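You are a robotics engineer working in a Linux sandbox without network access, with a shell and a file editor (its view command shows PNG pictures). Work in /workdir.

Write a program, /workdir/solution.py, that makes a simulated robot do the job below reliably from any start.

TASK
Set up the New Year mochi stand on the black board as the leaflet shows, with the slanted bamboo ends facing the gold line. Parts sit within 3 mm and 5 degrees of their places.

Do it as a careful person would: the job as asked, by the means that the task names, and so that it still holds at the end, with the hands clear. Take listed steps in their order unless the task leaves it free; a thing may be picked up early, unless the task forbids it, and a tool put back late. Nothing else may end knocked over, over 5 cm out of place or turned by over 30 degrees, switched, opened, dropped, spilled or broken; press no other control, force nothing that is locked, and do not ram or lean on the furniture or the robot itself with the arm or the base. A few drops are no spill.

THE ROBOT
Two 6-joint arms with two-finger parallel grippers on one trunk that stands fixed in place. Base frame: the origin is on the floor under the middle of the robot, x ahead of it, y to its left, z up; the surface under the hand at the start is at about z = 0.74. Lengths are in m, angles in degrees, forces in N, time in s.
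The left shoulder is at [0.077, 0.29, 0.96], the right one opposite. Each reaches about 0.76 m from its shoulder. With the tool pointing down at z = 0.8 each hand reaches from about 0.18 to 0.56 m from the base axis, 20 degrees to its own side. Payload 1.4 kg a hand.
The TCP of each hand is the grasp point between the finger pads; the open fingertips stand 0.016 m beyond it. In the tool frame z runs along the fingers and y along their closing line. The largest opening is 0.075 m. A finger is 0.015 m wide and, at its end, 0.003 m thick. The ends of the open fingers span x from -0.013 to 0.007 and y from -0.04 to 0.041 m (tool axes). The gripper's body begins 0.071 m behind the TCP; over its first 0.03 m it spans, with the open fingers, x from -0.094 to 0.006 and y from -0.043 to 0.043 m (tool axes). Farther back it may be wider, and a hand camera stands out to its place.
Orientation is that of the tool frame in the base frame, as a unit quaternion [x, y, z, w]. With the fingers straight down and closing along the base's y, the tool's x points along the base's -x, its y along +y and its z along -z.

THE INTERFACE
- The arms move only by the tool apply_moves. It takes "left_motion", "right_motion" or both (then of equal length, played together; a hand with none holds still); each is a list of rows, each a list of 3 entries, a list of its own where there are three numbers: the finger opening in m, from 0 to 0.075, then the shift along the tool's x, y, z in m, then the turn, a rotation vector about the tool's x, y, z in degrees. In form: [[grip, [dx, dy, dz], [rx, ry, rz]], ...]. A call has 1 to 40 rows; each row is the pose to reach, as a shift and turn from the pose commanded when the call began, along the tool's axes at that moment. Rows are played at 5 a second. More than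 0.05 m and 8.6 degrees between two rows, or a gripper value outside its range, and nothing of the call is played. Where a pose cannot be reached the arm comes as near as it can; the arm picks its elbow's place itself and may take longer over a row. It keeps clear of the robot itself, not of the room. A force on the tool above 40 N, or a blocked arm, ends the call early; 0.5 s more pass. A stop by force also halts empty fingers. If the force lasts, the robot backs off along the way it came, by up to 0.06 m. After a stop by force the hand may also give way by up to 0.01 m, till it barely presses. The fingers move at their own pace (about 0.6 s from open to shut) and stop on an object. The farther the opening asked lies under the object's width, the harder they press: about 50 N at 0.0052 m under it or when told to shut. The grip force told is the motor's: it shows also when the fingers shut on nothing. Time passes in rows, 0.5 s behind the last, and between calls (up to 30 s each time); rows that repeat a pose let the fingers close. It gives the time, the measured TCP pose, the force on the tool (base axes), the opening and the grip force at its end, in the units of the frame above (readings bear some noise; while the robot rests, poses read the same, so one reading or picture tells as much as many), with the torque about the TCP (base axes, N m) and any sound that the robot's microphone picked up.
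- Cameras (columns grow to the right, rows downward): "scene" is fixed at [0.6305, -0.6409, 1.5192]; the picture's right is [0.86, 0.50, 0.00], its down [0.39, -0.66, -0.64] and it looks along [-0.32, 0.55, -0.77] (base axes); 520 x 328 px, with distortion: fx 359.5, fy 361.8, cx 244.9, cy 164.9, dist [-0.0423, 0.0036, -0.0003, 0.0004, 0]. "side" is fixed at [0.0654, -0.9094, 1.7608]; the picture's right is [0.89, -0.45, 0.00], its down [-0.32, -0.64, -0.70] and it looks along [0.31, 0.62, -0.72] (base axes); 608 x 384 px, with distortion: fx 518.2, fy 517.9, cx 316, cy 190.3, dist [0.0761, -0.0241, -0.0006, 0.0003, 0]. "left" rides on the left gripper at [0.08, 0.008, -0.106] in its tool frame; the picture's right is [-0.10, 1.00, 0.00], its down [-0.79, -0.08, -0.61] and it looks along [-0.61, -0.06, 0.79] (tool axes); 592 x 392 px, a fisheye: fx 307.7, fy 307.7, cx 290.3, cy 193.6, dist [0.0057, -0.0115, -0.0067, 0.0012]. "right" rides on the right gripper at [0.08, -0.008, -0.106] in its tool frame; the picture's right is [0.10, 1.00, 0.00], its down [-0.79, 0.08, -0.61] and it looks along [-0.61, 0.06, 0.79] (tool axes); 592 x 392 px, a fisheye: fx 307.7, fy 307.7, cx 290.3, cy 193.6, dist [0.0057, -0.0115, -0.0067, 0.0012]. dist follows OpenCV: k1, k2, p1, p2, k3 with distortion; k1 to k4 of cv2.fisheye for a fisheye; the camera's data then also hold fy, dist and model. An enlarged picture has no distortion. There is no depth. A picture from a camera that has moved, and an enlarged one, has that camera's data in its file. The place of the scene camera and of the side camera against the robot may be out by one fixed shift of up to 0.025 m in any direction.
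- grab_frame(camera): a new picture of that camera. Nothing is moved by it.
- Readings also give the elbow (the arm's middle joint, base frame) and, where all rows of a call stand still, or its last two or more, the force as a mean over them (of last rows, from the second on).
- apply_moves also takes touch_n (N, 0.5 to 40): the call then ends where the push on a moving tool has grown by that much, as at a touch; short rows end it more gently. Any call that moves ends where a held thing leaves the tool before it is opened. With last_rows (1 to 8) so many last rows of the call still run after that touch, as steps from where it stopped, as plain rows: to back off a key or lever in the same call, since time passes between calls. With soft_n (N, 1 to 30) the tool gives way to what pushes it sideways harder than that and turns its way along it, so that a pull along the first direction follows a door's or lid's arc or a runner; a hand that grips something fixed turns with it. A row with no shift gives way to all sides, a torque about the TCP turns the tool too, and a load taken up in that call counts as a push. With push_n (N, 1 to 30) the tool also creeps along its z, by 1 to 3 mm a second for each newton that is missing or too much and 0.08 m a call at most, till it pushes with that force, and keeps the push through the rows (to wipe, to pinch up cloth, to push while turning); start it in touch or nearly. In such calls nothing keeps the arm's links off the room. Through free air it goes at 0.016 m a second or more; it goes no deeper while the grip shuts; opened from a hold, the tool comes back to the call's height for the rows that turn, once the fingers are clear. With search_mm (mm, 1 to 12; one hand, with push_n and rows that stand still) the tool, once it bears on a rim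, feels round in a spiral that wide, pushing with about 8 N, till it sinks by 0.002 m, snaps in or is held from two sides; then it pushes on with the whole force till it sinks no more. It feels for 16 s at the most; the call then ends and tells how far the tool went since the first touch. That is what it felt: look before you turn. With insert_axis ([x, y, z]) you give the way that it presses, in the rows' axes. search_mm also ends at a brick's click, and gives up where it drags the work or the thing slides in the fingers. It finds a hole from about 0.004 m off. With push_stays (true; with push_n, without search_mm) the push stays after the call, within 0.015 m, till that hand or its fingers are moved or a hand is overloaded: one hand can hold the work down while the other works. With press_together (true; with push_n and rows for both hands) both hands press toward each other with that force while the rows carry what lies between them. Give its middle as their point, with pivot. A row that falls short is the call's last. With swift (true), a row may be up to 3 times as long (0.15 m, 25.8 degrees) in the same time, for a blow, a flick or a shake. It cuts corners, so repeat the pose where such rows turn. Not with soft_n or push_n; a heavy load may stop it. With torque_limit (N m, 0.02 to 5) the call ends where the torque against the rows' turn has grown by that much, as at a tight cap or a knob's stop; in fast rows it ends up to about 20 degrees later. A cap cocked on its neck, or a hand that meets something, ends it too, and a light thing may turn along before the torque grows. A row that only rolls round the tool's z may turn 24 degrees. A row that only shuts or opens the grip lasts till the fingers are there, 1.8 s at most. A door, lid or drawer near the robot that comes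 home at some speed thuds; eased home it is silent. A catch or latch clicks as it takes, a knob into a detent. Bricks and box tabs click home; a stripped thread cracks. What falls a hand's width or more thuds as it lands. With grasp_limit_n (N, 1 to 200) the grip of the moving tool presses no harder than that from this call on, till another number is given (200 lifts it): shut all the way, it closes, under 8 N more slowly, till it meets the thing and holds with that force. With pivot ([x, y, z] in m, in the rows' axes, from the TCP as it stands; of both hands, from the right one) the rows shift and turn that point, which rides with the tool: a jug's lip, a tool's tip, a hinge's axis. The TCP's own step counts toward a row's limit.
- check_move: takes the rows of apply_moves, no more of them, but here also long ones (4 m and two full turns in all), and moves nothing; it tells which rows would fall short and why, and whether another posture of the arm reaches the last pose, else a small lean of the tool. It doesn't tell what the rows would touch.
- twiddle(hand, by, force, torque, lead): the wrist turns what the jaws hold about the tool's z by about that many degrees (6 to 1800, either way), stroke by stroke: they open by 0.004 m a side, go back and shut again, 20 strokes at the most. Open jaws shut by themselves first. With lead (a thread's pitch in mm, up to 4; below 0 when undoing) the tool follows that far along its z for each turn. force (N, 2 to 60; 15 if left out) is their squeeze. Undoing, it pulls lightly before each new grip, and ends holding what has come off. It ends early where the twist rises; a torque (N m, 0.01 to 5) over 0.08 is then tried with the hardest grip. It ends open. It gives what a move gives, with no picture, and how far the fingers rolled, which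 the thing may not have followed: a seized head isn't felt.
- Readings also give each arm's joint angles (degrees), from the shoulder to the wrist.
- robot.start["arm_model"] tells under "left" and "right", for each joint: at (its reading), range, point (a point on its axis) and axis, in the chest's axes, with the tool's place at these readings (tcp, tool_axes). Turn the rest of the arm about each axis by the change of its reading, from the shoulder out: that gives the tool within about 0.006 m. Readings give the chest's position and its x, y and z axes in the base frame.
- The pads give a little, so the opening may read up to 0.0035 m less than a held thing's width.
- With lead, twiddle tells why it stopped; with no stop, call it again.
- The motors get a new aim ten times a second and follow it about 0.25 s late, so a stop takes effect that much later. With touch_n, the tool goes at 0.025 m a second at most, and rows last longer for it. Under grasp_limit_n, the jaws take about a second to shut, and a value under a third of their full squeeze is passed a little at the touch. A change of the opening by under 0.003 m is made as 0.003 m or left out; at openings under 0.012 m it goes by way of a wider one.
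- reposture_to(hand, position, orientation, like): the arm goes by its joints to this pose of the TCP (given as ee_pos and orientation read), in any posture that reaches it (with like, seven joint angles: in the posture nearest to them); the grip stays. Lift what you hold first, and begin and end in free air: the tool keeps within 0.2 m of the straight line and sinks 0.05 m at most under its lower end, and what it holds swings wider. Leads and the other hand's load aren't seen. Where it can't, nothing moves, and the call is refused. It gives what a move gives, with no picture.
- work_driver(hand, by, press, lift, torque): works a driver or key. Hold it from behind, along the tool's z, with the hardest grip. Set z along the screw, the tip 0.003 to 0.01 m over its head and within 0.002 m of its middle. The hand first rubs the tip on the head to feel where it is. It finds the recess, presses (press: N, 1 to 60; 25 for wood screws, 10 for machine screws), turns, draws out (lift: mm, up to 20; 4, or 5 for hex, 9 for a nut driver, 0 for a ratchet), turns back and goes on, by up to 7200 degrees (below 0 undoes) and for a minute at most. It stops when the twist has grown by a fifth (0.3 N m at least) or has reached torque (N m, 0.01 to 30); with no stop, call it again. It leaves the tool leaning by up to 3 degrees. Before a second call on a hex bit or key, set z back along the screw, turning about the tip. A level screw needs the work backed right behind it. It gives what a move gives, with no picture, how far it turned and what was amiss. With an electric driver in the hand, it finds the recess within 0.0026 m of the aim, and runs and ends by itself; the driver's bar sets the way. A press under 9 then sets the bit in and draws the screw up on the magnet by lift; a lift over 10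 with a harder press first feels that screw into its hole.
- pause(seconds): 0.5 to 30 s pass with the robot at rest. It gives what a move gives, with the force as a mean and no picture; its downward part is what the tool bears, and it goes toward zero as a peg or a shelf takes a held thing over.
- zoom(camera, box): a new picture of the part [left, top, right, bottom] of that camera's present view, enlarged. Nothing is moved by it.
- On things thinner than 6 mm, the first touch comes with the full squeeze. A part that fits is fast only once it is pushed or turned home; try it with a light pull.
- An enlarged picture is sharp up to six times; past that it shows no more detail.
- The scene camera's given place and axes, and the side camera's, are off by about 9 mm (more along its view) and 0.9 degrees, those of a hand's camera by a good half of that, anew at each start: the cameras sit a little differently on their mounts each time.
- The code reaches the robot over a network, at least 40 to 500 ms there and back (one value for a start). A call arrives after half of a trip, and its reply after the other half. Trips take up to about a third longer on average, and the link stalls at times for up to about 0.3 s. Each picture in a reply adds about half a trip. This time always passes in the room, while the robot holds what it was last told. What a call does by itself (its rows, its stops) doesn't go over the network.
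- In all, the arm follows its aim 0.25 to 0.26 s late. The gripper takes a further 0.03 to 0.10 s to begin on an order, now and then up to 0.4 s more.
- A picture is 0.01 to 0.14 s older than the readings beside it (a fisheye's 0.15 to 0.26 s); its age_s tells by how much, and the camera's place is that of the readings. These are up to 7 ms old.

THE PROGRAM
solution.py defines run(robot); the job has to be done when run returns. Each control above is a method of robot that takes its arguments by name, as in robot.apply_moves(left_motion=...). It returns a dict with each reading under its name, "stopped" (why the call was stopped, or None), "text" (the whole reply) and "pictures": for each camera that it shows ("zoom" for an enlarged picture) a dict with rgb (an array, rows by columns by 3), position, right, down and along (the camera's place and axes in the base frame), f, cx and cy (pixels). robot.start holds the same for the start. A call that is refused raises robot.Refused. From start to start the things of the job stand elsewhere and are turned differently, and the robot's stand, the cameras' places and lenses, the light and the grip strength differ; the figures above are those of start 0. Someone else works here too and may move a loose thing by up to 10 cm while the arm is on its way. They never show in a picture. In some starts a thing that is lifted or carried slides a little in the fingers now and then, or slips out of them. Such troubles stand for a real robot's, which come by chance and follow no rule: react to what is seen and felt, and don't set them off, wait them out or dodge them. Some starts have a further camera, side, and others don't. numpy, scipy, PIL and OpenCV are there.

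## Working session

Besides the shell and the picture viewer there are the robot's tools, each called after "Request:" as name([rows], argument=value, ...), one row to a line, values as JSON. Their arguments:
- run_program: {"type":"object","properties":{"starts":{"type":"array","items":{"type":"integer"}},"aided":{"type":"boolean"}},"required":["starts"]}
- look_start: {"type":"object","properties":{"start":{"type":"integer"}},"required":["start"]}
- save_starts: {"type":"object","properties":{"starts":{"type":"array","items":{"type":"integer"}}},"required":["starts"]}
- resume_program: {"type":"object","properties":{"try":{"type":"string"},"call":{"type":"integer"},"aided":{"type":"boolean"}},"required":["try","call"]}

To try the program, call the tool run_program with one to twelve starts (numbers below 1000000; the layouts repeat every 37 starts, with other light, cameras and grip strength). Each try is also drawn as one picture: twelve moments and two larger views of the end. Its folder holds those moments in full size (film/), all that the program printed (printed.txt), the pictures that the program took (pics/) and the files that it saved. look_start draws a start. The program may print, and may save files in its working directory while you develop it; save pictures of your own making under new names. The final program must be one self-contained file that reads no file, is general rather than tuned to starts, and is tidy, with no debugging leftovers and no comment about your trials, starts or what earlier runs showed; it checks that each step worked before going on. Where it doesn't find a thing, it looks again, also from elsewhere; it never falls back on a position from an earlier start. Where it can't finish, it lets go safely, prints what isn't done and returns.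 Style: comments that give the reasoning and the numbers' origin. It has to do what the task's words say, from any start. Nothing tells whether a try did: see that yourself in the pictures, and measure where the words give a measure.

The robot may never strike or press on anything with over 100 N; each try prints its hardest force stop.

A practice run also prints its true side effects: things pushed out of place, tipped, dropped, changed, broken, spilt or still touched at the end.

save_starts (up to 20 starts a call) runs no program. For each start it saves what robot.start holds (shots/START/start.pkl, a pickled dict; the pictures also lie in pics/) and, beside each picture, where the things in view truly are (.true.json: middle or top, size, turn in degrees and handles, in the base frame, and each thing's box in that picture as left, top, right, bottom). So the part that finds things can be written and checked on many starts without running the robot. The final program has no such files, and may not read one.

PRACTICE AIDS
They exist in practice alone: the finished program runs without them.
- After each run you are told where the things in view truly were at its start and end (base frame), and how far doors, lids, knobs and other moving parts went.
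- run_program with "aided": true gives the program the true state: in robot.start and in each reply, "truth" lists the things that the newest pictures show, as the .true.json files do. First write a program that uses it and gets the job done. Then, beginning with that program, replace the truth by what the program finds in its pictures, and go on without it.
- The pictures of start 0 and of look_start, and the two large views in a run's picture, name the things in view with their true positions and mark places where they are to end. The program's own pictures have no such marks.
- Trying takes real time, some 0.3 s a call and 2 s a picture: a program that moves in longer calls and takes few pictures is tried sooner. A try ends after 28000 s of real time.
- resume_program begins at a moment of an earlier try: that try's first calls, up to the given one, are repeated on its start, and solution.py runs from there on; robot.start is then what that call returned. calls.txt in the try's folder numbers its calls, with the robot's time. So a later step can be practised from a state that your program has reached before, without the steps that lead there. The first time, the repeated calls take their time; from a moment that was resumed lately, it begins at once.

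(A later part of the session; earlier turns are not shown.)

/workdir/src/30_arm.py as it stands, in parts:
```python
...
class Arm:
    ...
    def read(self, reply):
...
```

```bash
cd /workdir && cat tmp/n4.py tmp/n8.py; cat build.py; cat runs/021_start0/log.txt | cut -c1-170
```

```text
# truth of one thing through the pictures of a run, printed when it changes
from rv import *
run,name=sys.argv[1:3]; a=int(sys.argv[3]) if len(sys.argv)>3 else 0
V=pickle.load(open(f'/workdir/runs/{run}/views.pkl','rb'))[0]; last=None
for v in V:
    t=[(t['centre'],t['yaw'],t['tilt']) for t in v['truth'] or [] if name in t['name']]
    if v['n']>=a and t:
        if t!=last: print('\n',v['n'],v['side'][0],t,end=' ')
        else: print(v['n'],end=' ')
        last=t
# in-hand measurements of round parts
from rv import *
import re
def sq(shape,direction,ratio,kind):
    body=Solid(shape.corners@(np.eye(3)-(1-ratio)*np.outer(direction,direction))); return Shape([body],outlines=[(body,kind)],step=1.5)
def run_one(R,n,part,hold0,kind):
    v=R.view(n); tool=v.tool(); T0=tool@hold0; part.pose=T0; shape=part.free_shape
    if 'mochi' in part.name:
        part.shape=shape=sq(shape,inv(hold0)[:3,1],(v.opening+2*MM)/np.ptp(part.box[:,0]),ANY if 'any' in kind else PALE)
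    R.eyes.update([v])
    y=tool[:3,1]; pads=pose(np.c_[np.cross(y,UP),y,UP],apply(tool,np.array([0,0,.008])))
    if kind=='old': S=spread(2,3,1 if part.turns>4 else 3,3)
    else: S=spread_about(T0,pads,(1.2,.5,2.5),(4,3,1 if part.turns>4 else 3) if 'tip' in kind else (1.5,1.5,1 if part.turns>4 else 3))
    drops=(0,8,16) if 'fine' not in kind else (0,4,8,12)
    fits=[climb([v],shape,shifted(T0,-d*MM*UP),S) for d in drops]
    f=fit([v],shape,max(fits,key=sureness).pose,S/2); seen=f.pose
    middle,expected=apply(seen,part.middle),apply(T0,part.middle); sight=middle-v.eye
    seen=shifted(seen,sight*((expected-middle)[:2]@sight[:2])/(sight[:2]@sight[:2]))
    if 'centre' in kind: seen=shifted(seen,-y*((apply(seen,part.middle)-tool[:3,3])@y))
    part.shape=part.free_shape
    B=[t for w in R.V for t in w['truth'] or [] if t['name']=='lacquer board'][0]; G=R.sc.board.pose@inv(standing(B['centre'][0]-.006,B['centre'][1],.762))
    t=[t for t in R.by[n]['truth'] if t['name']==TN[part.name][0]][0]
    e=(apply(seen,part.middle)-apply(G,np.array(t['centre'])))@pads[:3,:3]/MM
    return np.r_[e,f.quality,lean_of(seen)/DEG,t['tilt']]
kinds=['old','new','new tip','new tip any','new tip fine','new tip fine centre']
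out=[]
for run in sys.argv[1:]:
    R=Run(run); L=open(f'runs/{run}/log.txt').read().split('\n'); held=False
    for i,l in enumerate(L):
        if '  grip' in l: held=' 0.0 ->' in l; hold0=None
        m=re.match(r'  measure (large mochi|small mochi|orange) @(\d+)',l)
        if m and held and 'board True' in L[i-1] and R.by[int(m[2])]['hold'] is not None:
            n=int(m[2]); hold0=R.by[n]['hold'] if hold0 is None else hold0
            out.append((run,n,m[1],[run_one(R,n,R.part(m[1]),hold0,k) for k in kinds]))
pickle.dump((kinds,out),open(f'tmp/n8_{sys.argv[1]}.pkl','wb'))
import sys,glob
def build(files,out='solution.py'):
    open(out,'w').write(''.join(open(f).read() for f in files))
if __name__=='__main__':
    build(sys.argv[1:] or sorted(glob.glob('src/*.py')))
calibrated True [3, 4] 2 @20 t35
  find dish 8 q0.88 n454 (0.383 0.132 -6) est-truth 0.5 -0.8 z-0.1 yaw -0.2 lean 0.2/0
  find large mochi 8 q0.96 n83 (0.347 -0.282 -1) est-truth 1.3 -0.2 z-1.8 yaw 0.0 lean 0.0/0
  find small mochi 8 q0.95 n61 (0.453 -0.320 0) est-truth 1.4 0.6 z-1.2 yaw 0.0 lean 0.0/0
  find orange 8 q0.98 n144 (0.331 -0.057 180) est-truth -0.1 -0.2 z-0.1 yaw 0.2 lean 0.0/0
  find fan 8 q0.87 n318 (0.549 -0.344 -34) est-truth -0.0 0.2 z-0.6 yaw -1.3 lean 0.7/1
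  find posy 8 q0.74 n533 (0.327 0.302 -42) est-truth 0.1 1.2 z-0.2 yaw 0.7 lean 0.3/0
  find posy 8 q0.73 n546 (0.348 -0.435 -37) est-truth 0.2 0.6 z-0.3 yaw -0.3 lean 0.2/0
  find pedestal 8 q0.96 n346 (0.493 0.236 8) est-truth 0.6 -0.1 z0.5 yaw -0.5 lean 0.1/0
PLAN pedestal @20 t35 left cost 0.3 39/34  > 40/48 goal [0.0, 0.0, 0.0] 
  measure pedestal @24 t55 q0.68 n286 [2.4 0.2 1.4 | 0.2 -0.3 0.2] est-truth 2.8 0.1 z1.9 yaw -0.3 lean 0.4/0
  approach @25 t59 [-0.6 0.5 -0.9 | 0.3 0.3 -0.1]
  measure pedestal @27 t59 q0.73 n257 [0.1 -0.0 0.2 | -0.0 -0.0 0.0] est-truth 2.9 0.1 z2.1 yaw -0.2 lean 0.5/0
  grip @28 t61 0.0 -> 55.5 mm 22.9 N
  board True q0.97 n486 seen [1.6 -0.1 1.7 | 0.0 0.1 0.0] drift [-0.0 0.0 -0.0 | -0.0 -0.0 0.0]
  measure pedestal @32 t69 q0.86 n197 [0.2 -0.0 -0.1 | -0.4 -0.2 -0.1] est-truth 1.1 -0.2 z0.7 yaw -0.2 lean 0.5/1
  board True q0.97 n472 seen [0.7 0.2 0.1 | -0.1 0.0 0.1] drift [-0.2 -0.0 0.0 | 0.0 -0.0 0.0]
  measure pedestal @35 t71 q0.81 n197 [0.0 -0.0 -0.0 | -0.2 0.0 0.1] est-truth 1.2 0.2 z0.6 yaw 0.0 lean 0.1/0
  approach @36 t74 [0.0 0.2 0.9 | -0.1 -0.0 -0.1]
  board True q0.98 n446 seen [-0.5 0.2 0.1 | 0.1 0.0 0.0] drift [0.2 -0.1 -0.1 | -0.0 -0.0 0.0]
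  measure pedestal @39 t77 q0.83 n197 [-0.0 0.0 0.0 | 0.1 0.0 -0.1] est-truth 0.7 0.1 z0.3 yaw -0.0 lean 0.2/0
  SEATED True [1.2 -0.6 0.3 | 0.1 -0.2 -0.0]
  grip @40 t79 70.0 -> 69.4 mm 0.1 N
  board True q1.00 n397 seen [0.1 0.5 -0.9 | -0.0 0.1 0.0] drift [-0.1 -0.3 0.1 | 0.0 -0.0 0.0]
  measure pedestal @43 t82 q0.67 n286 [0.9 -0.7 0.1 | -0.0 -0.1 0.0] est-truth 0.5 0.0 z0.1 yaw 0.0 lean 0.1/0
  MISPLACED pedestal 0.16
PLAN dish @43 t82 right cost 0.1 19/38  > 19/56 goal [0.0, 0.0, 40.0] 
  measure dish @47 t96 q0.88 n422 [-0.5 3.4 3.1 | 0.4 -0.1 0.1] est-truth 0.0 2.5 z3.0 yaw -0.1 lean 0.5/0
  approach @48 t100 [-0.5 -1.5 -1.2 | -0.5 0.5 -0.2]
  measure dish @50 t100 q0.84 n384 [1.4 -1.1 0.2 | 0.0 0.1 -0.2] est-truth 1.4 1.4 z3.2 yaw -0.3 lean 0.5/0
  grip @51 t102 0.0 -> 3.2 mm 50.3 N
  board True q0.97 n250 seen [1.2 -0.4 1.1 | 0.1 -0.4 -0.0] drift [-0.2 0.1 0.1 | -0.1 0.2 -0.0]
  measure dish @55 t109 q0.90 n382 [-0.4 0.6 -1.0 | 1.0 0.2 -0.5] est-truth 0.3 -0.1 z2.3 yaw 0.4 lean 1.2/1
  approach @56 t112 [0.5 1.3 1.2 | 0.1 -0.1 0.1]
  nudge [-0.6 0.8 -1.7 | -0.0 0.1 -0.6]
  nudge [-0.3 -0.5 -2.8 | -0.3 -0.2 -1.1]
  stir @60 t122 [1.1 1.2 0.5 | 0.5 -0.5 -0.2]
  board True q1.00 n187 seen [0.4 0.1 0.4 | 0.0 0.2 -0.0] drift [-0.6 0.1 -0.3 | -0.1 0.0 0.0]
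  measure dish @62 t122 q0.90 n382 [0.0 -0.2 0.5 | -0.3 -0.3 -0.1] est-truth 0.7 -0.1 z0.7 yaw -0.3 lean 1.0/1
  SEATED True [0.7 1.0 0.7 | 0.1 -1.0 -0.3]
  grip @63 t124 17.5 -> 17.3 mm 0.0 N
  board True q1.00 n197 seen [-0.3 0.8 -0.7 | -0.1 -0.0 0.1] drift [-0.3 -0.7 0.4 | -0.1 0.1 -0.0]
  measure dish @66 t126 q0.90 n441 [0.3 0.7 0.6 | 0.1 0.0 0.0] est-truth -0.5 -0.4 z0.6 yaw 0.0 lean 0.1/0
  MISPLACED dish 0.27
PLAN large mochi @66 t126 right cost 1.2 19/37  > 19/52 goal [0.0, 0.0, 51.0] 
  measure large mochi @69 t132 q0.87 n137 [-0.8 0.8 1.6 | -0.1 0.0 0.0] est-truth 0.5 0.6 z-0.2 yaw 0.0 lean 0.1/0
  approach @70 t136 [-0.8 -0.8 -0.4 | -0.0 -0.0 -0.2]
  measure large mochi @72 t136 q0.98 n137 [0.4 -0.7 0.3 | 0.2 -0.0 -0.0] est-truth 0.8 -0.2 z0.1 yaw 0.0 lean 0.1/0
  grip @73 t138 61.0 -> 61.9 mm 0.1 N
  grip @74 t139 0.0 -> 51.4 mm 1.7 N
  board True q0.95 n614 seen [0.3 -0.2 0.3 | -0.0 -0.2 0.0] drift [-0.1 0.1 -0.1 | 0.0 0.0 0.0]
  measure large mochi @78 t146 q0.79 n83 [7.4 0.7 -5.0 | -0.4 -5.4 0.0] est-truth 6.4 0.5 z-3.8 yaw 0.0 lean 4.6/1
  board True q0.97 n626 seen [-0.4 0.3 -0.1 | 0.0 0.1 0.0] drift [0.1 -0.1 0.0 | 0.0 -0.0 -0.0]
  measure large mochi @81 t149 q0.84 n85 [6.6 0.4 -5.6 | -0.2 -0.7 0.0] est-truth 6.3 0.7 z-2.2 yaw 0.0 lean 0.5/6
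  approach @82 t152 [-0.5 -1.6 -0.7 | 0.1 -0.1 -0.0]
  nudge [-0.7 -1.6 0.4 | 0.2 0.1 -0.0]
  nudge [-0.3 -0.5 0.5 | 0.6 0.1 0.0]
  SEATED True [-0.3 -0.5 2.0 | 0.6 0.1 0.0]
  grip @85 t156 71.0 -> 71.4 mm 0.1 N
  board True q0.96 n675 seen [0.2 -1.1 -0.6 | 0.0 0.0 -0.1] drift [0.0 0.3 0.1 | -0.0 0.0 0.0]
  measure large mochi @88 t158 q0.91 n138 [0.4 -1.4 1.4 | 0.0 0.5 -0.0] est-truth -0.3 -0.2 z0.9 yaw 0.0 lean 0.5/0
  MISPLACED large mochi 0.64
PLAN small mochi @88 t158 right cost 0.9 19/62  > 19/48 goal [0.0, -1.0, 75.0] 
  measure small mochi @91 t164 q0.96 n105 [-0.5 -0.6 0.9 | 0.0 -0.1 -0.0] est-truth 0.9 0.0 z-0.3 yaw 0.0 lean 0.2/0
  approach @92 t168 [-0.1 1.3 0.3 | -0.2 0.1 0.0]
  measure small mochi @94 t168 q0.93 n106 [-0.3 -0.0 0.0 | -0.2 -0.2 -0.0] est-truth 0.6 0.0 z-0.3 yaw 0.0 lean 0.3/0
  grip @95 t170 47.0 -> 45.4 mm 0.0 N
  grip @96 t171 0.0 -> 36.4 mm 3.1 N
  board True q0.86 n475 seen [0.3 0.6 -0.1 | 0.2 -0.1 0.0] drift [-0.1 -0.2 0.1 | -0.1 0.0 0.0]
  measure small mochi @100 t178 q0.98 n63 [-0.5 0.3 -0.1 | -0.1 -0.0 0.0] est-truth 0.1 -0.1 z1.1 yaw 0.0 lean 0.7/1
  approach @101 t182 [-0.2 -1.3 -0.2 | -0.2 -0.0 0.1]
  nudge [0.5 -0.3 0.9 | 0.3 -0.1 0.1]
  SEATED True [0.5 -0.3 2.4 | 0.3 -0.1 0.1]
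  grip @103 t184 57.0 -> 57.3 mm 0.0 N
  board True q0.85 n525 seen [0.1 -0.2 -0.5 | -0.0 0.1 -0.0] drift [-0.1 -0.0 0.4 | -0.0 -0.0 -0.0]
  measure small mochi @106 t186 q0.91 n105 [-0.3 -0.9 1.5 | 1.4 -1.0 -0.0] est-truth -1.2 -0.7 z1.0 yaw 0.0 lean 1.7/0
  MISPLACED small mochi 0.62
PLAN orange @106 t186 right cost 0.8 19/26  > 19/12 goal [-0.0, -1.0, 94.0] 
  measure orange @109 t191 q0.99 n142 [-0.0 -1.5 0.6 | -0.1 -0.2 -0.2] est-truth -0.2 -1.6 z0.5 yaw 0.0 lean 0.3/0
  approach @110 t196 [1.9 0.7 1.3 | 0.4 -0.1 -0.2]
  measure orange @112 t196 q0.88 n138 [-0.3 0.6 -0.2 | 0.1 0.1 0.1] est-truth -0.5 -1.0 z0.3 yaw 0.1 lean 0.1/0
  nudge [-0.7 0.2 -0.8 | 0.6 0.9 -0.1]
  grip @114 t199 34.0 -> 34.3 mm 0.1 N
  grip @115 t200 0.0 -> 28.5 mm 6.3 N
  board True q0.80 n573 seen [-0.0 0.0 0.0 | 0.0 0.0 -0.0] drift [0.0 -1.3 -0.2 | 0.0 -0.2 0.1]
  measure orange @120 t212 q0.98 n85 [1.2 -0.8 -1.7 | 0.5 -0.9 -0.5] est-truth 0.3 -1.5 z-2.6 yaw 0.5 lean 1.0/0
  approach @121 t215 [-1.6 -1.1 0.3 | -0.3 0.0 0.0]
  nudge [0.4 -0.3 0.5 | -0.1 -0.9 0.8]
  SEATED True [0.4 -0.3 2.0 | -0.1 -0.9 0.8]
  grip @123 t218 44.0 -> 44.5 mm 0.0 N
  board True q0.79 n650 seen [-0.0 0.0 0.0 | 0.0 0.0 -0.0] drift [-0.0 -1.3 -0.1 | -0.0 -0.2 0.1]
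  measure orange @126 t220 q1.00 n141 [0.4 -1.0 0.1 | -0.2 -0.0 0.7] est-truth 0.3 -0.7 z-0.4 yaw -0.3 lean 0.2/0
  MISPLACED orange 0.57
PLAN fan @126 t220 right cost 0.4 39/16  > 40/22 goal [66.0, 0.0, -17.0] 
  measure fan @129 t224 q0.77 n330 [2.4 1.1 0.1 | -0.2 -0.6 1.0] est-truth 1.6 1.5 z-0.5 yaw -0.3 lean 1.2/1
  approach @130 t229 [0.4 -1.0 -2.7 | -0.6 0.2 -0.3]
  measure fan @132 t229 q0.81 n318 [-0.2 0.0 0.1 | 0.3 -0.0 -0.1] est-truth 1.4 1.0 z-0.5 yaw -0.4 lean 1.0/1
  nudge [0.0 2.0 -6.2 | 0.2 0.5 -0.1]
  nudge [-0.5 -2.5 0.7 | 2.3 -1.1 -0.3]
  nudge [-1.0 -0.0 -0.9 | 3.1 -1.9 -0.1]
  grip @136 t235 0.0 -> 2.1 mm 49.7 N
  watch @139 t246 left face 0.86
  board True q0.91 n611 seen [-0.5 0.1 0.7 | 0.2 0.3 -0.2] drift [0.2 0.1 -0.1 | -0.1 -0.2 0.2]
  board True q0.94 n444 seen [1.1 -0.7 -0.4 | -0.2 -0.1 -0.1] drift [-0.5 0.3 0.3 | 0.1 0.1 0.1]
  measure fan @143 t246 q0.86 n414 [0.4 1.2 2.1 | 0.5 0.1 -0.1] est-truth 0.1 -0.3 z1.6 yaw -0.1 lean 0.3/0
  board True q0.95 n614 seen [-0.1 1.7 0.4 | 0.1 0.1 0.1] drift [0.0 -0.8 -0.1 | -0.2 -0.2 0.1]
  board True q0.94 n448 seen [0.4 -0.5 0.5 | -0.1 -0.1 -0.0] drift [-0.6 0.4 -0.1 | 0.1 0.1 0.1]
  measure fan @148 t249 q0.86 n405 [0.2 -0.5 -0.0 | -0.1 -0.1 0.1] est-truth 0.5 0.3 z2.4 yaw -0.1 lean 0.9/1
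  approach @149 t253 [-1.8 2.1 -1.5 | 0.3 0.5 0.2]
  nudge [1.4 -1.7 -4.1 | -0.9 -0.2 -0.0]
  nudge [-0.0 1.4 -2.4 | -0.1 1.2 -1.3]
  nudge [0.5 -1.6 -5.0 | -0.9 0.8 -1.1]
  nudge [0.1 0.9 -3.4 | -0.3 0.6 -0.8]
  board True q0.97 n578 seen [0.1 0.2 -0.1 | 0.1 -0.0 0.0] drift [-0.1 -0.7 0.1 | -0.2 -0.1 0.1]
  board True q0.93 n445 seen [1.5 -0.8 2.4 | -0.2 -0.1 0.0] drift [-1.6 0.7 -1.9 | 0.2 0.1 0.1]
  measure fan @158 t262 q0.86 n372 [0.0 -0.0 -0.1 | -0.2 -0.0 -0.1] est-truth 0.9 0.2 z1.1 yaw 0.6 lean 0.3/0
  SEATED True [1.5 0.0 1.1 | 0.3 -0.1 -0.4]
  grip @159 t264 17.0 -> 17.1 mm 0.1 N
  board True q0.84 n693 seen [0.0 -0.0 -0.0 | -0.0 -0.0 0.0] drift [-0.1 -0.3 0.2 | -0.1 -0.1 0.0]
  board True q0.94 n460 seen [0.4 -0.3 0.7 | -0.1 -0.1 -0.0] drift [-1.5 0.7 -2.1 | 0.2 0.1 0.1]
  measure fan @164 t267 q0.91 n525 [1.1 -0.1 1.1 | 0.0 2.6 -0.2] est-truth 0.4 0.6 z1.1 yaw -0.2 lean 2.6/3
  MISPLACED fan 1.48
PLAN fan @164 t267 right cost 0.4 45/21  > 45/21 goal [66.0, 0.0, -17.0] 
  board True q0.87 n657 seen [-0.3 0.7 0.0 | 0.1 0.2 -0.1] drift [0.1 -0.5 0.0 | -0.1 -0.1 0.1]
  measure fan @168 t275 q0.83 n271 [-0.3 -0.6 -0.2 | 0.1 0.2 0.0] est-truth 0.3 -0.1 z0.9 yaw -0.2 lean 2.8/3
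  approach @169 t280 [0.2 -0.4 0.1 | 0.0 -0.1 0.1]
  board True q0.91 n517 seen [-0.0 -0.0 -0.0 | 0.1 0.0 -0.0] drift [0.1 -0.4 0.1 | -0.1 -0.1 0.1]
  measure fan @171 t280 q0.80 n265 [-0.2 0.2 0.1 | -0.1 -0.0 0.1] est-truth 0.1 0.2 z1.0 yaw -0.1 lean 2.7/3
  grip @172 t282 0.0 -> 2.1 mm 50.1 N
  watch @175 t292 left face 0.85
  board True q0.87 n582 seen [0.3 0.2 -0.2 | 0.2 0.1 -0.1] drift [-0.2 -0.2 0.2 | -0.2 -0.1 0.1]
  board True q0.92 n428 seen [-1.0 0.3 -1.7 | 0.0 0.0 -0.1] drift [0.8 -0.2 1.4 | -0.0 -0.0 0.1]
  measure fan @179 t292 q0.85 n355 [-0.4 0.8 -0.1 | 0.2 0.4 -0.1] est-truth -0.3 0.4 z2.0 yaw 0.1 lean 0.7/1
  board True q0.94 n537 seen [-0.4 0.0 -0.0 | -0.1 0.1 -0.0] drift [0.1 -0.2 0.1 | -0.1 -0.1 0.1]
  board True q0.92 n424 seen [0.3 -0.1 0.6 | -0.0 0.0 0.0] drift [0.4 -0.0 0.7 | 0.0 -0.0 0.1]
  measure fan @184 t294 q0.87 n349 [0.2 -0.0 -0.1 | 0.0 -0.1 -0.1] est-truth 0.0 -0.1 z1.7 yaw 0.2 lean 0.2/0
  approach @185 t299 [-1.5 -0.4 -4.5 | -0.6 0.2 -0.1]
  nudge [-2.5 0.1 -0.8 | -0.1 0.4 -0.1]
  nudge [-0.1 1.9 -1.8 | 0.3 -0.0 -0.0]
  nudge [1.2 -0.2 -3.4 | -0.3 -0.2 -0.2]
  nudge [0.6 0.3 -3.5 | -0.2 0.8 -1.3]
  board True q0.97 n515 seen [-0.0 0.0 -0.0 | -0.0 -0.1 0.1] drift [0.1 -0.2 0.2 | -0.1 -0.1 0.0]
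  board True q0.93 n426 seen [1.2 -0.6 2.2 | -0.2 -0.1 0.1] drift [-0.7 0.4 -1.3 | 0.1 0.0 0.0]
  measure fan @194 t308 q0.87 n310 [0.4 -0.1 0.1 | -0.2 -0.2 0.0] est-truth 0.6 0.4 z1.1 yaw -0.2 lean 0.3/0
  SEATED True [0.8 0.8 1.1 | 0.3 -0.0 -0.2]
  grip @195 t310 17.0 -> 17.1 mm 0.1 N
  board True q0.87 n642 seen [1.5 -0.3 0.6 | -0.1 -0.2 0.1] drift [-1.1 0.1 -0.3 | 0.0 0.1 -0.0]
  board True q0.93 n435 seen [0.4 -0.1 0.6 | -0.1 -0.1 -0.0] drift [-1.0 0.6 -1.8 | 0.2 0.1 0.1]
  measure fan @200 t312 q0.82 n520 [0.4 0.8 1.3 | -0.1 0.5 1.2] est-truth -0.0 0.9 z1.3 yaw 0.2 lean 0.5/1
  MISPLACED fan 0.51
PLAN posy @200 t312 left cost 1.2 30/30  > 29/69 goal [0.0, 98.0, -7.0] 
  measure posy @204 t322 q0.86 n535 [0.6 3.8 2.0 | 0.7 -0.0 -0.2] est-truth 0.6 4.4 z1.8 yaw 0.5 lean 0.6/0
  approach @205 t328 [-2.3 0.1 -0.0 | 0.2 -0.0 0.1]
  measure posy @207 t328 q0.83 n435 [0.2 -0.7 -0.3 | -0.1 0.2 -0.1] est-truth 1.0 3.8 z1.6 yaw 0.4 lean 0.4/0
  nudge [-0.8 -0.6 -0.9 | 1.1 -0.2 0.4]
  grip @209 t332 0.0 -> 34.7 mm 23.4 N
  board True q0.93 n533 seen [0.8 -0.0 -0.8 | 0.0 -0.1 -0.0] drift [-0.4 -0.0 0.6 | -0.0 0.1 0.0]
  measure posy @213 t338 q0.83 n340 [0.4 -0.0 0.0 | -0.0 -0.5 -0.3] est-truth -0.9 0.6 z1.6 yaw 0.4 lean 0.5/1
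  board True q0.94 n539 seen [0.5 -0.1 0.0 | -0.1 -0.1 0.0] drift [-0.5 -0.0 0.4 | 0.0 0.2 0.0]
  measure posy @216 t340 q0.82 n343 [-0.2 -0.0 -0.1 | -0.0 0.0 -0.1] est-truth -0.9 0.1 z1.6 yaw 0.9 lean 0.2/1
  approach @217 t344 [-0.4 2.2 -1.5 | -0.1 0.3 0.4]
  nudge [-0.6 1.7 -1.1 | -0.5 0.4 1.4]
  nudge [0.7 -0.2 -0.8 | -1.1 0.2 2.1]
  nudge [0.5 0.1 -0.9 | -0.5 0.1 0.0]
  board True q0.92 n483 seen [-0.1 0.8 0.2 | 0.1 -0.1 -0.1] drift [-0.3 -0.6 0.1 | -0.1 0.2 0.1]
  measure posy @223 t351 q0.82 n336 [-0.2 -0.0 0.0 | 0.1 0.1 -0.1] est-truth -1.5 0.8 z1.3 yaw 1.0 lean 0.3/1
  SEATED True [-0.8 -0.1 1.3 | -0.2 0.2 0.0]
  grip @224 t353 50.0 -> 49.6 mm 0.1 N
  board True q0.94 n560 seen [-0.3 -1.4 -0.3 | -0.0 0.1 0.0] drift [-0.0 0.7 0.3 | -0.0 0.1 0.0]
  measure posy @227 t356 q0.87 n525 [0.6 0.2 0.9 | 0.2 0.2 -0.8] est-truth 0.9 0.8 z0.9 yaw 0.2 lean 0.3/0
  MISPLACED posy 0.33
PLAN posy @227 t356 right cost 0.4 40/41  > 40/52 goal [0.0, -98.0, -7.0] 
  measure posy @231 t367 q0.82 n544 [0.4 -0.8 1.6 | -0.2 -0.0 0.6] est-truth 0.6 0.1 z1.3 yaw 0.3 lean 0.4/0
  approach @232 t374 [-0.6 -0.1 -0.3 | -0.1 0.2 0.1]
  measure posy @234 t374 q0.83 n437 [-0.4 -0.0 0.1 | 0.3 -0.2 -0.3] est-truth 0.1 -0.3 z1.4 yaw -0.0 lean 0.4/0
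  grip @235 t376 0.0 -> 34.7 mm 23.9 N
  board True q0.97 n370 seen [-0.3 0.7 0.6 | 0.0 -0.1 0.1] drift [0.1 -0.4 -0.3 | -0.0 0.1 -0.1]
  measure posy @239 t382 q0.81 n345 [-0.6 0.3 0.1 | 0.4 0.2 -0.4] est-truth -0.5 -0.4 z1.1 yaw -0.1 lean 0.9/1
  board True q0.97 n380 seen [0.7 -0.2 0.3 | 0.0 -0.1 0.0] drift [-0.5 -0.1 -0.6 | -0.0 0.1 -0.1]
  measure posy @242 t384 q0.82 n345 [-0.0 0.0 0.1 | 0.2 -0.0 -0.2] est-truth -0.2 -1.3 z0.7 yaw -0.4 lean 0.2/1
  approach @243 t388 [-0.4 0.3 -0.2 | -0.0 -0.3 0.2]
  board True q0.99 n292 seen [-0.6 0.1 -0.0 | 0.0 0.0 0.0] drift [0.1 -0.1 -0.4 | -0.1 0.1 -0.1]
  measure posy @246 t391 q0.80 n337 [0.1 0.0 -0.1 | -0.2 -0.1 -0.1] est-truth -0.2 -0.9 z0.6 yaw -0.2 lean 0.2/1
  SEATED True [0.8 0.4 0.6 | 0.2 0.1 -0.2]
  grip @247 t392 50.0 -> 49.5 mm 0.1 N
  board True q0.85 n611 seen [0.5 -0.7 -0.7 | -0.2 -0.1 -0.0] drift [-0.2 0.4 0.3 | 0.1 0.2 -0.0]
  measure posy @250 t396 q0.90 n537 [0.3 0.9 1.1 | 0.3 0.0 0.1] est-truth -0.7 -0.5 z1.1 yaw 0.1 lean 0.3/0
  MISPLACED posy 0.26
INSPECT @250 t396
  board True q0.87 n625 seen [-0.2 0.7 -1.8 | 0.2 0.1 -0.2] drift [0.1 -0.4 1.4 | -0.2 -0.1 0.2]
  board True q0.88 n583 seen [0.7 0.7 -0.3 | 0.1 -0.3 0.1] drift [-0.5 -0.5 0.4 | -0.1 0.2 -0.1]
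  measure pedestal @257 t414 q0.78 n184 [-0.2 1.1 0.7 | 0.5 0.6 -0.2] est-truth 0.5 0.9 z0.8 yaw -0.2 lean 0.7/0
  MISPLACED pedestal 0.37
  measure dish @259 t414 q0.85 n551 [-0.0 -0.1 0.4 | -0.0 0.1 -0.4] est-truth 0.5 0.5 z1.0 yaw 0.6 lean 0.2/0
  MISPLACED dish 0.29
  measure large mochi @261 t414 q0.94 n103 [0.4 -0.2 -0.0 | 0.3 -1.0 -0.0] est-truth -0.1 0.6 z0.8 yaw 0.0 lean 0.6/0
  MISPLACED large mochi 0.69
  measure small mochi @263 t414 q0.86 n101 [0.8 0.4 -0.0 | -1.0 0.5 -0.0] est-truth -0.3 0.9 z1.0 yaw 0.0 lean 0.6/0
  MISPLACED small mochi 0.49
  measure orange @265 t414 q0.72 n235 [-0.3 0.7 0.8 | 0.6 -0.1 0.3] est-truth 0.0 0.9 z0.3 yaw 1.0 lean 0.4/0
  MISPLACED orange 0.40
  measure fan @267 t414 q0.91 n386 [0.2 -0.1 -0.2 | 0.0 0.5 0.3] est-truth 0.8 0.8 z1.1 yaw 0.5 lean 0.9/1
  MISPLACED fan 0.69
  measure posy @269 t414 q0.82 n779 [-0.4 -0.1 0.5 | 0.0 -0.0 0.5] est-truth 0.5 0.7 z1.4 yaw 0.7 lean 0.3/0
  MISPLACED posy 0.29
  measure posy @271 t414 q0.73 n909 [0.8 -0.2 -0.0 | -0.4 0.2 -0.6] est-truth 0.3 -0.4 z1.0 yaw -0.4 lean 0.2/0
  MISPLACED posy 0.50
END @273 t428 cpu 34
```

```bash
cd /workdir && export PYTHONPATH=$PYTHONPATH:/workdir/tmp && grep -n -A14 'PLAN large mochi @72' runs/021_start2/log.txt | cut -c1-170; grep -n -A16 'PLAN posy @569' runs/021_start2/log.txt | cut -c1-170; grep -n -A16 'PLAN large mochi @63' runs/021_start18/log.txt | cut -c1-170; python3 tmp/n4.py 021_start2 'large round' 60 | cut -c1-200 | head -8; python3 tmp/n4.py 021_start18 'large round' 60 | cut -c1-200 | head -8;  python3 tmp/n4.py 021_start2 'posy' 560 | cut -c1-200 | head -12; sed -n '/^--- 84 /,/^--- 86 /p' runs/021_start2/calls_text.txt | cut -c1-250
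```

```text
50:PLAN large mochi @72 t128 right cost 1.2 29/39  > 29/55 goal [1.0, -0.0, 51.0] 
51-  measure large mochi @76 t142 q0.93 n138 [-0.7 2.6 1.3 | 0.4 -0.4 -0.0] est-truth 0.1 0.9 z0.1 yaw 0.0 lean 0.6/0
52-  approach @77 t146 [-0.1 -0.3 -0.2 | 0.0 0.1 -0.1]
53-  measure large mochi @79 t146 q0.99 n124 [-0.5 -0.1 0.0 | -0.2 0.2 0.0] est-truth -0.3 0.9 z0.1 yaw 0.0 lean 0.3/0
54-  grip @80 t149 61.0 -> 61.0 mm 0.1 N
55-  grip @81 t150 0.0 -> 50.7 mm 2.4 N
56-   !! stopped 83 stopped in row 8 (right hand): the held thing left the tool; the commanded pose is now the measured one
57-  feels False 0.0 mm 3.5 N
58-TROUBLE @84 t159 the large mochi has slipped out of the fingers
59-  feels False 0.0 mm 3.5 N
60-  find large mochi 1 none
61-  find large mochi 8 q1.00 n80 (0.397 -0.121 1) est-truth 0.9 0.3 z-1.8 yaw 0.0 lean 0.0/0
62-PLAN large mochi @105 t199 right cost 1.3 29/49  > 29/55 goal [1.0, -0.0, 51.0] 
63-  measure large mochi @108 t204 q0.94 n138 [-1.3 0.4 1.9 | 0.0 -0.2 -0.0] est-truth -0.4 0.7 z0.1 yaw 0.0 lean 0.2/0
64-  approach @109 t210 [-0.8 2.2 -0.9 | 0.4 0.3 0.4]
424:PLAN posy @569 t934 left cost 0.7 29/19  > 29/37 goal [0.0, 98.0, -7.0] 
425-  measure posy @573 t946 q0.76 n474 [2.6 -3.0 2.1 | 0.0 -0.0 -2.2] est-truth -4.4 0.5 z2.0 yaw 0.4 lean 0.1/0
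426-  approach @574 t953 [5.4 -4.6 1.8 | -0.0 -0.6 -1.1]
427-  measure posy @576 t953 q0.80 n341 [1.6 -0.1 0.3 | 0.5 -0.1 0.1] est-truth -2.9 -0.0 z2.3 yaw 0.4 lean 0.4/0
428-  nudge [0.1 -0.9 -2.0 | 0.5 -0.0 -0.9]
429-  nudge [-0.3 1.1 -2.2 | 1.2 -0.1 -0.4]
430-  nudge [1.8 -9.5 -1.2 | 2.5 -0.1 -2.3]
431-  grip @580 t961 0.0 -> 34.2 mm 26.7 N
432-   !! stopped 583 stopped in row 3 (left hand): the held thing left the tool; the commanded pose is now the measured one
433-  feels False 0.0 mm 38.9 N
434-TROUBLE @584 t975 the posy has slipped out of the fingers
435-  feels False 0.0 mm 38.9 N
436-  find posy 1 none
437-  find posy 8 none
438-  find posy 16 none
439-TROUBLE @622 t1061 not found: posy
440-  find posy 8 none
43:PLAN large mochi @63 t111 right cost 1.3 29/52  > 29/41 goal [0.0, -0.0, 51.0] 
44-  measure large mochi @67 t123 q0.93 n137 [0.3 -1.4 1.8 | -0.2 -0.1 0.0] est-truth 0.9 -1.1 z0.1 yaw 0.0 lean 0.2/0
45-  approach @68 t128 [1.8 -2.6 0.8 | 0.0 -0.3 -0.0]
46-  measure large mochi @70 t128 q0.98 n117 [0.5 0.1 0.3 | -0.6 0.0 -0.0] est-truth 1.4 -0.9 z0.4 yaw 0.0 lean 0.8/0
47-  nudge [-0.5 0.6 -0.7 | -0.1 -0.1 -0.1]
48-  grip @72 t131 61.0 -> 62.2 mm 0.8 N
49-  grip @73 t133 0.0 -> 47.2 mm 9.3 N
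50-   !! stopped 74 stopped in row 7 (right hand): the held thing left the tool; the commanded pose is now the measured one
51-  feels False 0.0 mm 0.1 N
52-TROUBLE @76 t141 the large mochi has slipped out of the fingers
53-  feels False 0.0 mm 0.1 N
54-  find large mochi 1 none
55-  find large mochi 8 q0.95 n80 (0.399 -0.183 1) est-truth 0.4 -0.9 z-1.7 yaw 0.0 lean 0.0/0
56-PLAN large mochi @97 t182 right cost 1.3 30/49  > 29/41 goal [0.0, -0.0, 51.0] 
57-  measure large mochi @100 t187 q0.92 n137 [1.0 -0.5 1.8 | -0.2 0.0 -0.0] est-truth 1.3 -1.3 z0.1 yaw 0.0 lean 0.2/0
58-  approach @101 t191 [-0.4 -1.0 -0.1 | 0.0 0.0 -0.1]
59-  measure large mochi @103 t191 q0.98 n117 [0.6 -0.7 0.0 | -0.6 0.1 -0.0] est-truth 1.9 -1.9 z0.1 yaw 0.0 lean 0.8/0

 61 l [([0.354, -0.107, 0.751], -61.0, 0)] 62 67 68 71 72 75 76 78 79 
 87 r [([0.395, -0.127, 0.751], -112.0, 0)] 90 92 94 96 99 101 103 105 107 108 110 111 
 117 r [([0.5, -0.045, 0.841], -112.0, 1)] 118 
 120 r [([0.504, -0.044, 0.848], -113.0, 1)] 121 
 128 r [([0.501, -0.048, 0.844], -112.0, 1)] 129 
 136 r [([0.5, -0.045, 0.844], -111.0, 1)] 137 
 144 r [([0.501, -0.045, 0.843], -111.0, 2)] 145 

 62 l [([0.389, -0.184, 0.751], -148.0, 0)] 63 66 67 69 70 
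 80 l [([0.377, -0.182, 0.751], -161.0, 0)] 82 84 86 88 91 93 95 97 99 100 102 103 
 108 r [([0.499, 0.001, 0.838], 127.0, 1)] 109 
 111 r [([0.503, 0.005, 0.845], 127.0, 1)] 112 
 119 r [([0.496, 0.004, 0.841], 128.0, 2)] 120 
 123 r [([0.501, 0.009, 0.845], 146.0, 1)] 124 
 129 r [([0.501, 0.007, 0.825], 146.0, 0)] 130 133 134 

 560 r [([0.5, 0.365, 0.791], 110.0, 0), ([0.467, -0.446, 0.791], 104.0, 0)] 561 562 563 566 567 568 569 572 573 575 576 
 587 l [([0.376, 0.1, 0.758], 85.0, 90), ([0.467, -0.446, 0.791], 104.0, 0)] 589 591 593 595 598 600 602 604 607 609 611 613 616 618 620 622 625 627 629 631 634 636 638 640 643 645 647 649 652 654 656
--- 84 apply_moves right_motion=10 rows, last [0.0, -0.0581, 0.0347, 0.0882, 1.1643, -0.3412, 3.3516]
time_s: 158.6
left_ee_pos: [0.225, 0.5204, 0.9897]
left_orientation: [-0.436, 0.9, 0.018, 0.012]
left_contact_force: [0.0, 0.0, -0.1]
left_mean force: [-0.04, 0.12, -0.04]
left_moment: [0.03, 0.02, 0.02]
left_gripper_width: 0.0174
left_grasp_force: 0.1
left_joint angles: [-52.3, 8.2, 0.0, 93.2, 76.4, 91.3, -0.5]
left_elbow: [0.095, 0.3459, 1.221]
right_ee_pos: [0.4997, -0.0471, 0.848]
right_orientation: [-0.025, 0.969, -0.003, 0.245]
right_contact_force: [-4.9, -2.8, -0.4]
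right_mean force: [-5.29, -2.39, -0.23]
right_moment: [-0.04, 0.01, -0.04]
right_gripper_width: 0.0
right_grasp_force: 3.5
right_joint angles: [32.5, 43.1, 0.0, 76.8, 35.4, 104.4, 26.3]
right_elbow: [0.2291, -0.1921, 1.1529]
right joints allow a turn about the tool's z of: [90.0, -150.0]
chest position: [0.0001, -0.0, 0.9599]
chest axes: [[1.0, 0.0, 0.0], [0.0, 1.0, 0.0], [0.0, 0.0, 1.0]]
--- 85 apply_moves right_motion=7 rows, last [0.0, -0.016, 0.0078, -0.0571, -0.5474, -2.1262, 0.8274]
time_s: 160.7
left_ee_pos: [0.225, 0.5204, 0.9897]
left_orientation: [-0.436, 0.9, 0.018, 0.012]
left_contact_force: [-0.6, 0.0, 0.2]
left_mean force: [0.16, -0.24, 0.01]
left_moment: [0.02, 0.0, 0.0]
left_gripper_width: 0.0174
left_grasp_force: 0.1
left_joint angles: [-52.3, 8.2, 0.0, 93.2, 76.4, 91.3, -0.5]
left_elbow: [0.095, 0.3459, 1.221]
right_ee_pos: [0.4916, -0.0437, 0.8785]
right_orientation: [-0.024, 0.968, 0.0, 0.249]
right_contact_force: [0.2, -0.4, -1.8]
right_mean force: [0.04, -0.78, -2.56]
right_moment: [0.06, 0.0, 0.08]
right_gripper_width: 0.0
right_grasp_force: 3.5
right_joint angles: [33.3, 39.5, 0.0, 76.0, 39.4, 104.8, 27.1]
right_elbow: [0.2171, -0.197, 1.164]
right joints allow a turn about the tool's z of: [90.0, -150.0]
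chest position: [0.0001, -0.0, 0.9599]
chest axes: [[1.0, 0.0, 0.0], [0.0, 1.0, 0.0], [0.0, 0.0, 1.0]]
--- 86 apply_moves right_motion=12 rows, last [0.075, 0.0665, -0.0686, -0.1808, -12.2572, 2.6294, -23.0832]
```

```bash
cd /workdir && cat > tmp/w1.py <<'E'
# width / force series after each closing on soft things
import re,sys,glob
for d in sorted(glob.glob('runs/%s_start*'%sys.argv[1])):
    calls={}
    for b in open(d+'/calls_text.txt').read().split('--- ')[1:]:
        n=int(b.split()[0]); calls[n]=b
    L=open(d+'/log.txt').read().split('\n'); name=side=None
    for l in L:
        m=re.match(r'PLAN (.*) @\d+ t\d+ (\w+)',l)
        if m: name,side=m[1],m[2]
        m=re.match(r'  grip @(\d+) t\d+ 0.0 ->',l)
        if m and any(k in name for k in sys.argv[2:]):
            n=int(m[1]); out=[]
            for k in range(n-1,n+12):
                if k in calls and 'apply' in calls[k][:30]:
                    g=lambda s:float(re.search(side+'_'+s+r': (\S+)',calls[k])[1])
                    out.append('%.1f/%.1f'%(g('gripper_width')*1e3,g('grasp_force')))
            print(d[5:],name[:5],n,' '.join(out))
E
python3 tmp/w1.py 021 mochi orange; python3 tmp/w1.py 020 mochi orange;  grep -m1 -A30 'grab_frame' runs/021_start0/calls_text.txt | cut -c1-200
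```

```text
021_start0 large 74 61.9/0.1 51.4/1.7 47.4/4.4 47.4/4.1 47.4/4.1 47.4/4.0 47.4/4.3 47.4/4.7 71.4/0.1
021_start0 small 96 45.4/0.0 36.4/3.1 36.4/2.9 36.3/2.9 36.3/3.1 36.3/2.6 57.3/0.0 57.3/0.0 44.2/0.0
021_start0 orang 115 34.3/0.1 28.5/6.3 28.5/6.1 28.5/5.5 28.5/5.8 28.5/5.3 28.5/5.5 44.5/0.0 44.5/0.1
021_start18 large 73 62.2/0.8 47.2/9.3 35.6/0.1 14.6/0.6 0.0/0.1 0.0/0.0 0.0/0.1 0.0/0.1 0.0/0.0 0.0/0.0
021_start18 large 105 61.8/0.0 52.2/2.0 47.4/5.0 47.4/5.1 47.4/5.7 47.4/5.8 47.4/5.1 47.4/4.7 47.4/5.6
021_start18 large 156 61.2/0.1 51.6/2.1 51.6/1.6 44.8/7.8 44.8/6.9 44.8/7.5 44.8/7.3
021_start2 large 81 61.0/0.1 50.7/2.4 50.8/2.7 23.2/0.0 0.0/3.5 0.0/3.5 74.6/0.1 74.6/0.0 74.6/0.0 74.6/0.1
021_start2 large 114 60.6/0.0 50.1/1.8 50.1/1.9 50.1/2.5 50.1/2.8 50.1/1.9 48.6/2.3 48.2/3.0 48.2/4.3
021_start2 large 163 61.0/0.1 49.0/2.4 49.0/2.9 49.0/2.2 49.0/2.7 49.0/2.5 49.0/2.2 49.0/2.3 71.0/0.0
021_start2 small 188 46.1/0.1 40.5/15.7 37.5/2.9 37.5/2.8 37.5/2.3 37.5/2.7 37.5/3.1 56.6/0.1 56.6/0.2
021_start2 orang 209 33.6/0.1 28.3/6.1 28.3/6.5 28.3/6.4 28.3/6.5 28.3/6.5 28.3/6.8
021_start3 large 81 60.8/0.1 50.0/7.6 49.0/2.8 45.4/4.4 45.4/4.5 45.4/3.8 45.4/4.2
021_start4 large 87 61.6/2.6 58.0/2.9 50.0/2.2 50.0/2.1 50.0/2.0 50.0/1.9 50.0/2.2 46.8/3.4 46.8/4.6
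021_start4 large 112 60.8/0.1 49.6/2.7 49.6/2.9 49.6/3.9 49.6/3.6 49.6/3.0 70.6/0.1 70.6/0.0 70.6/0.2
021_start4 large 130 60.6/0.2 50.2/2.0 50.2/2.4 50.2/2.4 50.2/1.8 50.2/2.2 50.2/2.4 50.2/2.0 50.2/2.3 50.2/2.1
021_start4 small 167 45.8/0.1 37.0/3.3 37.0/2.8 37.0/2.9 37.0/3.6 37.0/2.8 37.0/3.4 37.0/3.7 57.0/0.1
021_start4 small 189 47.0/0.1 36.2/4.0 36.2/4.6 36.2/4.1 36.2/4.3 36.2/4.2 36.2/4.3 36.2/4.1 36.2/4.8 57.2/0.1 57.2/0.1
021_start4 orang 213 34.2/0.0 28.4/6.7 28.4/6.5 28.4/6.3 28.4/6.0 44.4/0.1 44.4/0.1 16.4/0.0
021_start5 large 95 60.4/0.1 52.5/13.2 49.5/3.3 49.5/3.4 49.5/3.0 49.5/3.1 49.5/2.8 49.5/3.0 49.5/3.3
021_start5 small 119 45.5/0.0 38.0/2.3 38.0/2.4 38.0/1.9 38.0/2.1 38.0/2.3 56.8/0.2 56.8/0.1
021_start5 orang 139 34.0/0.1 28.1/6.7 28.1/7.3 28.1/7.5 28.1/7.1 28.1/7.4 28.1/7.2 44.2/0.1 44.2/0.1
021_start5 orang 160 34.3/0.1 28.4/6.3 28.4/6.4 28.4/6.4 28.4/6.0 28.4/6.6 28.4/6.1 28.4/6.3 28.4/6.2 44.2/0.1 44.2/0.0
020_start1 large 74 61.1/0.0 51.7/10.4 49.9/3.1 49.9/3.0 49.9/2.9 49.9/3.2 49.9/2.7 71.0/0.1 71.0/0.1
020_start1 small 96 45.8/1.8 37.7/3.4 37.4/2.9 37.4/2.7 37.4/3.2 37.4/3.2 56.4/0.0 56.4/0.0
020_start1 orang 117 34.3/0.0 28.9/2.7 28.9/3.1 28.9/3.1 28.9/2.8 43.9/0.0 43.9/0.1 43.9/0.0 43.9/0.0
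020_start16 large 83 61.9/0.1 49.0/2.5 49.0/3.3 49.0/2.8 49.0/2.3 49.0/2.5 70.9/0.1 70.9/0.2 58.0/0.1
020_start16 small 101 47.9/0.0 37.4/2.0 37.4/1.9 37.4/2.6 37.4/2.6 37.4/2.5 37.4/2.1 37.4/2.0 57.6/0.0
020_start16 orang 123 34.6/0.0 28.4/7.1 28.4/6.8 28.4/6.7 28.4/6.8 28.4/6.3 28.4/6.5 28.4/7.2 44.3/0.1 44.3/0.1
020_start18 large 76 62.0/2.2 49.4/1.7 49.4/2.0 49.4/1.9 49.4/2.4 49.4/2.4 49.4/2.3 49.4/2.9 49.4/2.5
020_start18 large 116 61.2/0.0 48.0/4.2 48.0/4.4 48.0/3.6 48.0/4.4 48.0/4.6 71.0/0.0 71.0/0.1 58.0/2.5
020_start18 small 134 45.2/0.1 35.6/5.0 35.6/4.6 35.6/4.6 35.6/4.5 35.6/4.4 35.6/4.8 35.6/5.1 57.6/0.1 57.6/0.1
020_start18 small 154 47.6/0.2 37.6/1.1 34.8/4.6 34.8/5.5 34.8/5.4 34.8/4.7 34.8/5.2 34.8/5.2 56.8/0.0 56.8/0.2
020_start18 orang 175 33.6/0.0 28.6/5.9 28.6/5.6 28.4/5.2 28.4/5.1 28.4/5.7 44.4/0.1 44.4/0.0
--- 5 grab_frame camera=left
taken
--- 6 apply_moves left_motion=7 rows, last [0.075, -0.0569, -0.076, -0.0044, 3.2337, -23.2031, 9.5417]
time_s: 13.3
left_ee_pos: [0.3609, 0.378, 1.0]
left_orientation: [0.001, 0.972, 0.002, 0.234]
left_contact_force: [3.2, 0.6, 1.5]
left_mean force: [2.75, 1.54, 1.59]
left_moment: [0.07, 0.06, -0.01]
left_gripper_width: 0.075
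left_grasp_force: 0.1
left_joint angles: [-16.3, -6.3, 0.0, 107.3, 52.8, 82.9, -14.8]
left_elbow: [0.051, 0.297, 1.2219]
right_ee_pos: [0.2165, -0.5227, 0.9938]
right_orientation: [0.426, 0.905, -0.016, 0.002]
right_contact_force: [2.1, -1.8, 1.1]
right_mean force: [1.32, -1.31, 0.99]
right_moment: [0.04, 0.03, -0.02]
right_gripper_width: 0.075
right_grasp_force: 0.1
right_joint angles: [-53.5, 8.7, 0.0, 92.0, 78.3, 91.5, -3.0]
right_elbow: [0.0959, -0.3482, 1.2211]
left joints allow a turn about the tool's z of: [110.0, -140.0]
chest position: [0.0001, -0.0, 0.96]
chest axes: [[1.0, 0.0, 0.0], [0.0, 1.0, 0.0], [0.0, 0.0, 1.0]]
--- 7 grab_frame camera=left
taken
--- 8 apply_moves left_motion=14 rows, last [0.075, -0.0032, -0.2614, 0.0061, 6.7812, 0.4945, 12.6051]
time_s: 16.8
left_ee_pos: [0.3603, 0.1163, 0.9964]
left_orientation: [0.127, 0.965, -0.036, 0.228]
```

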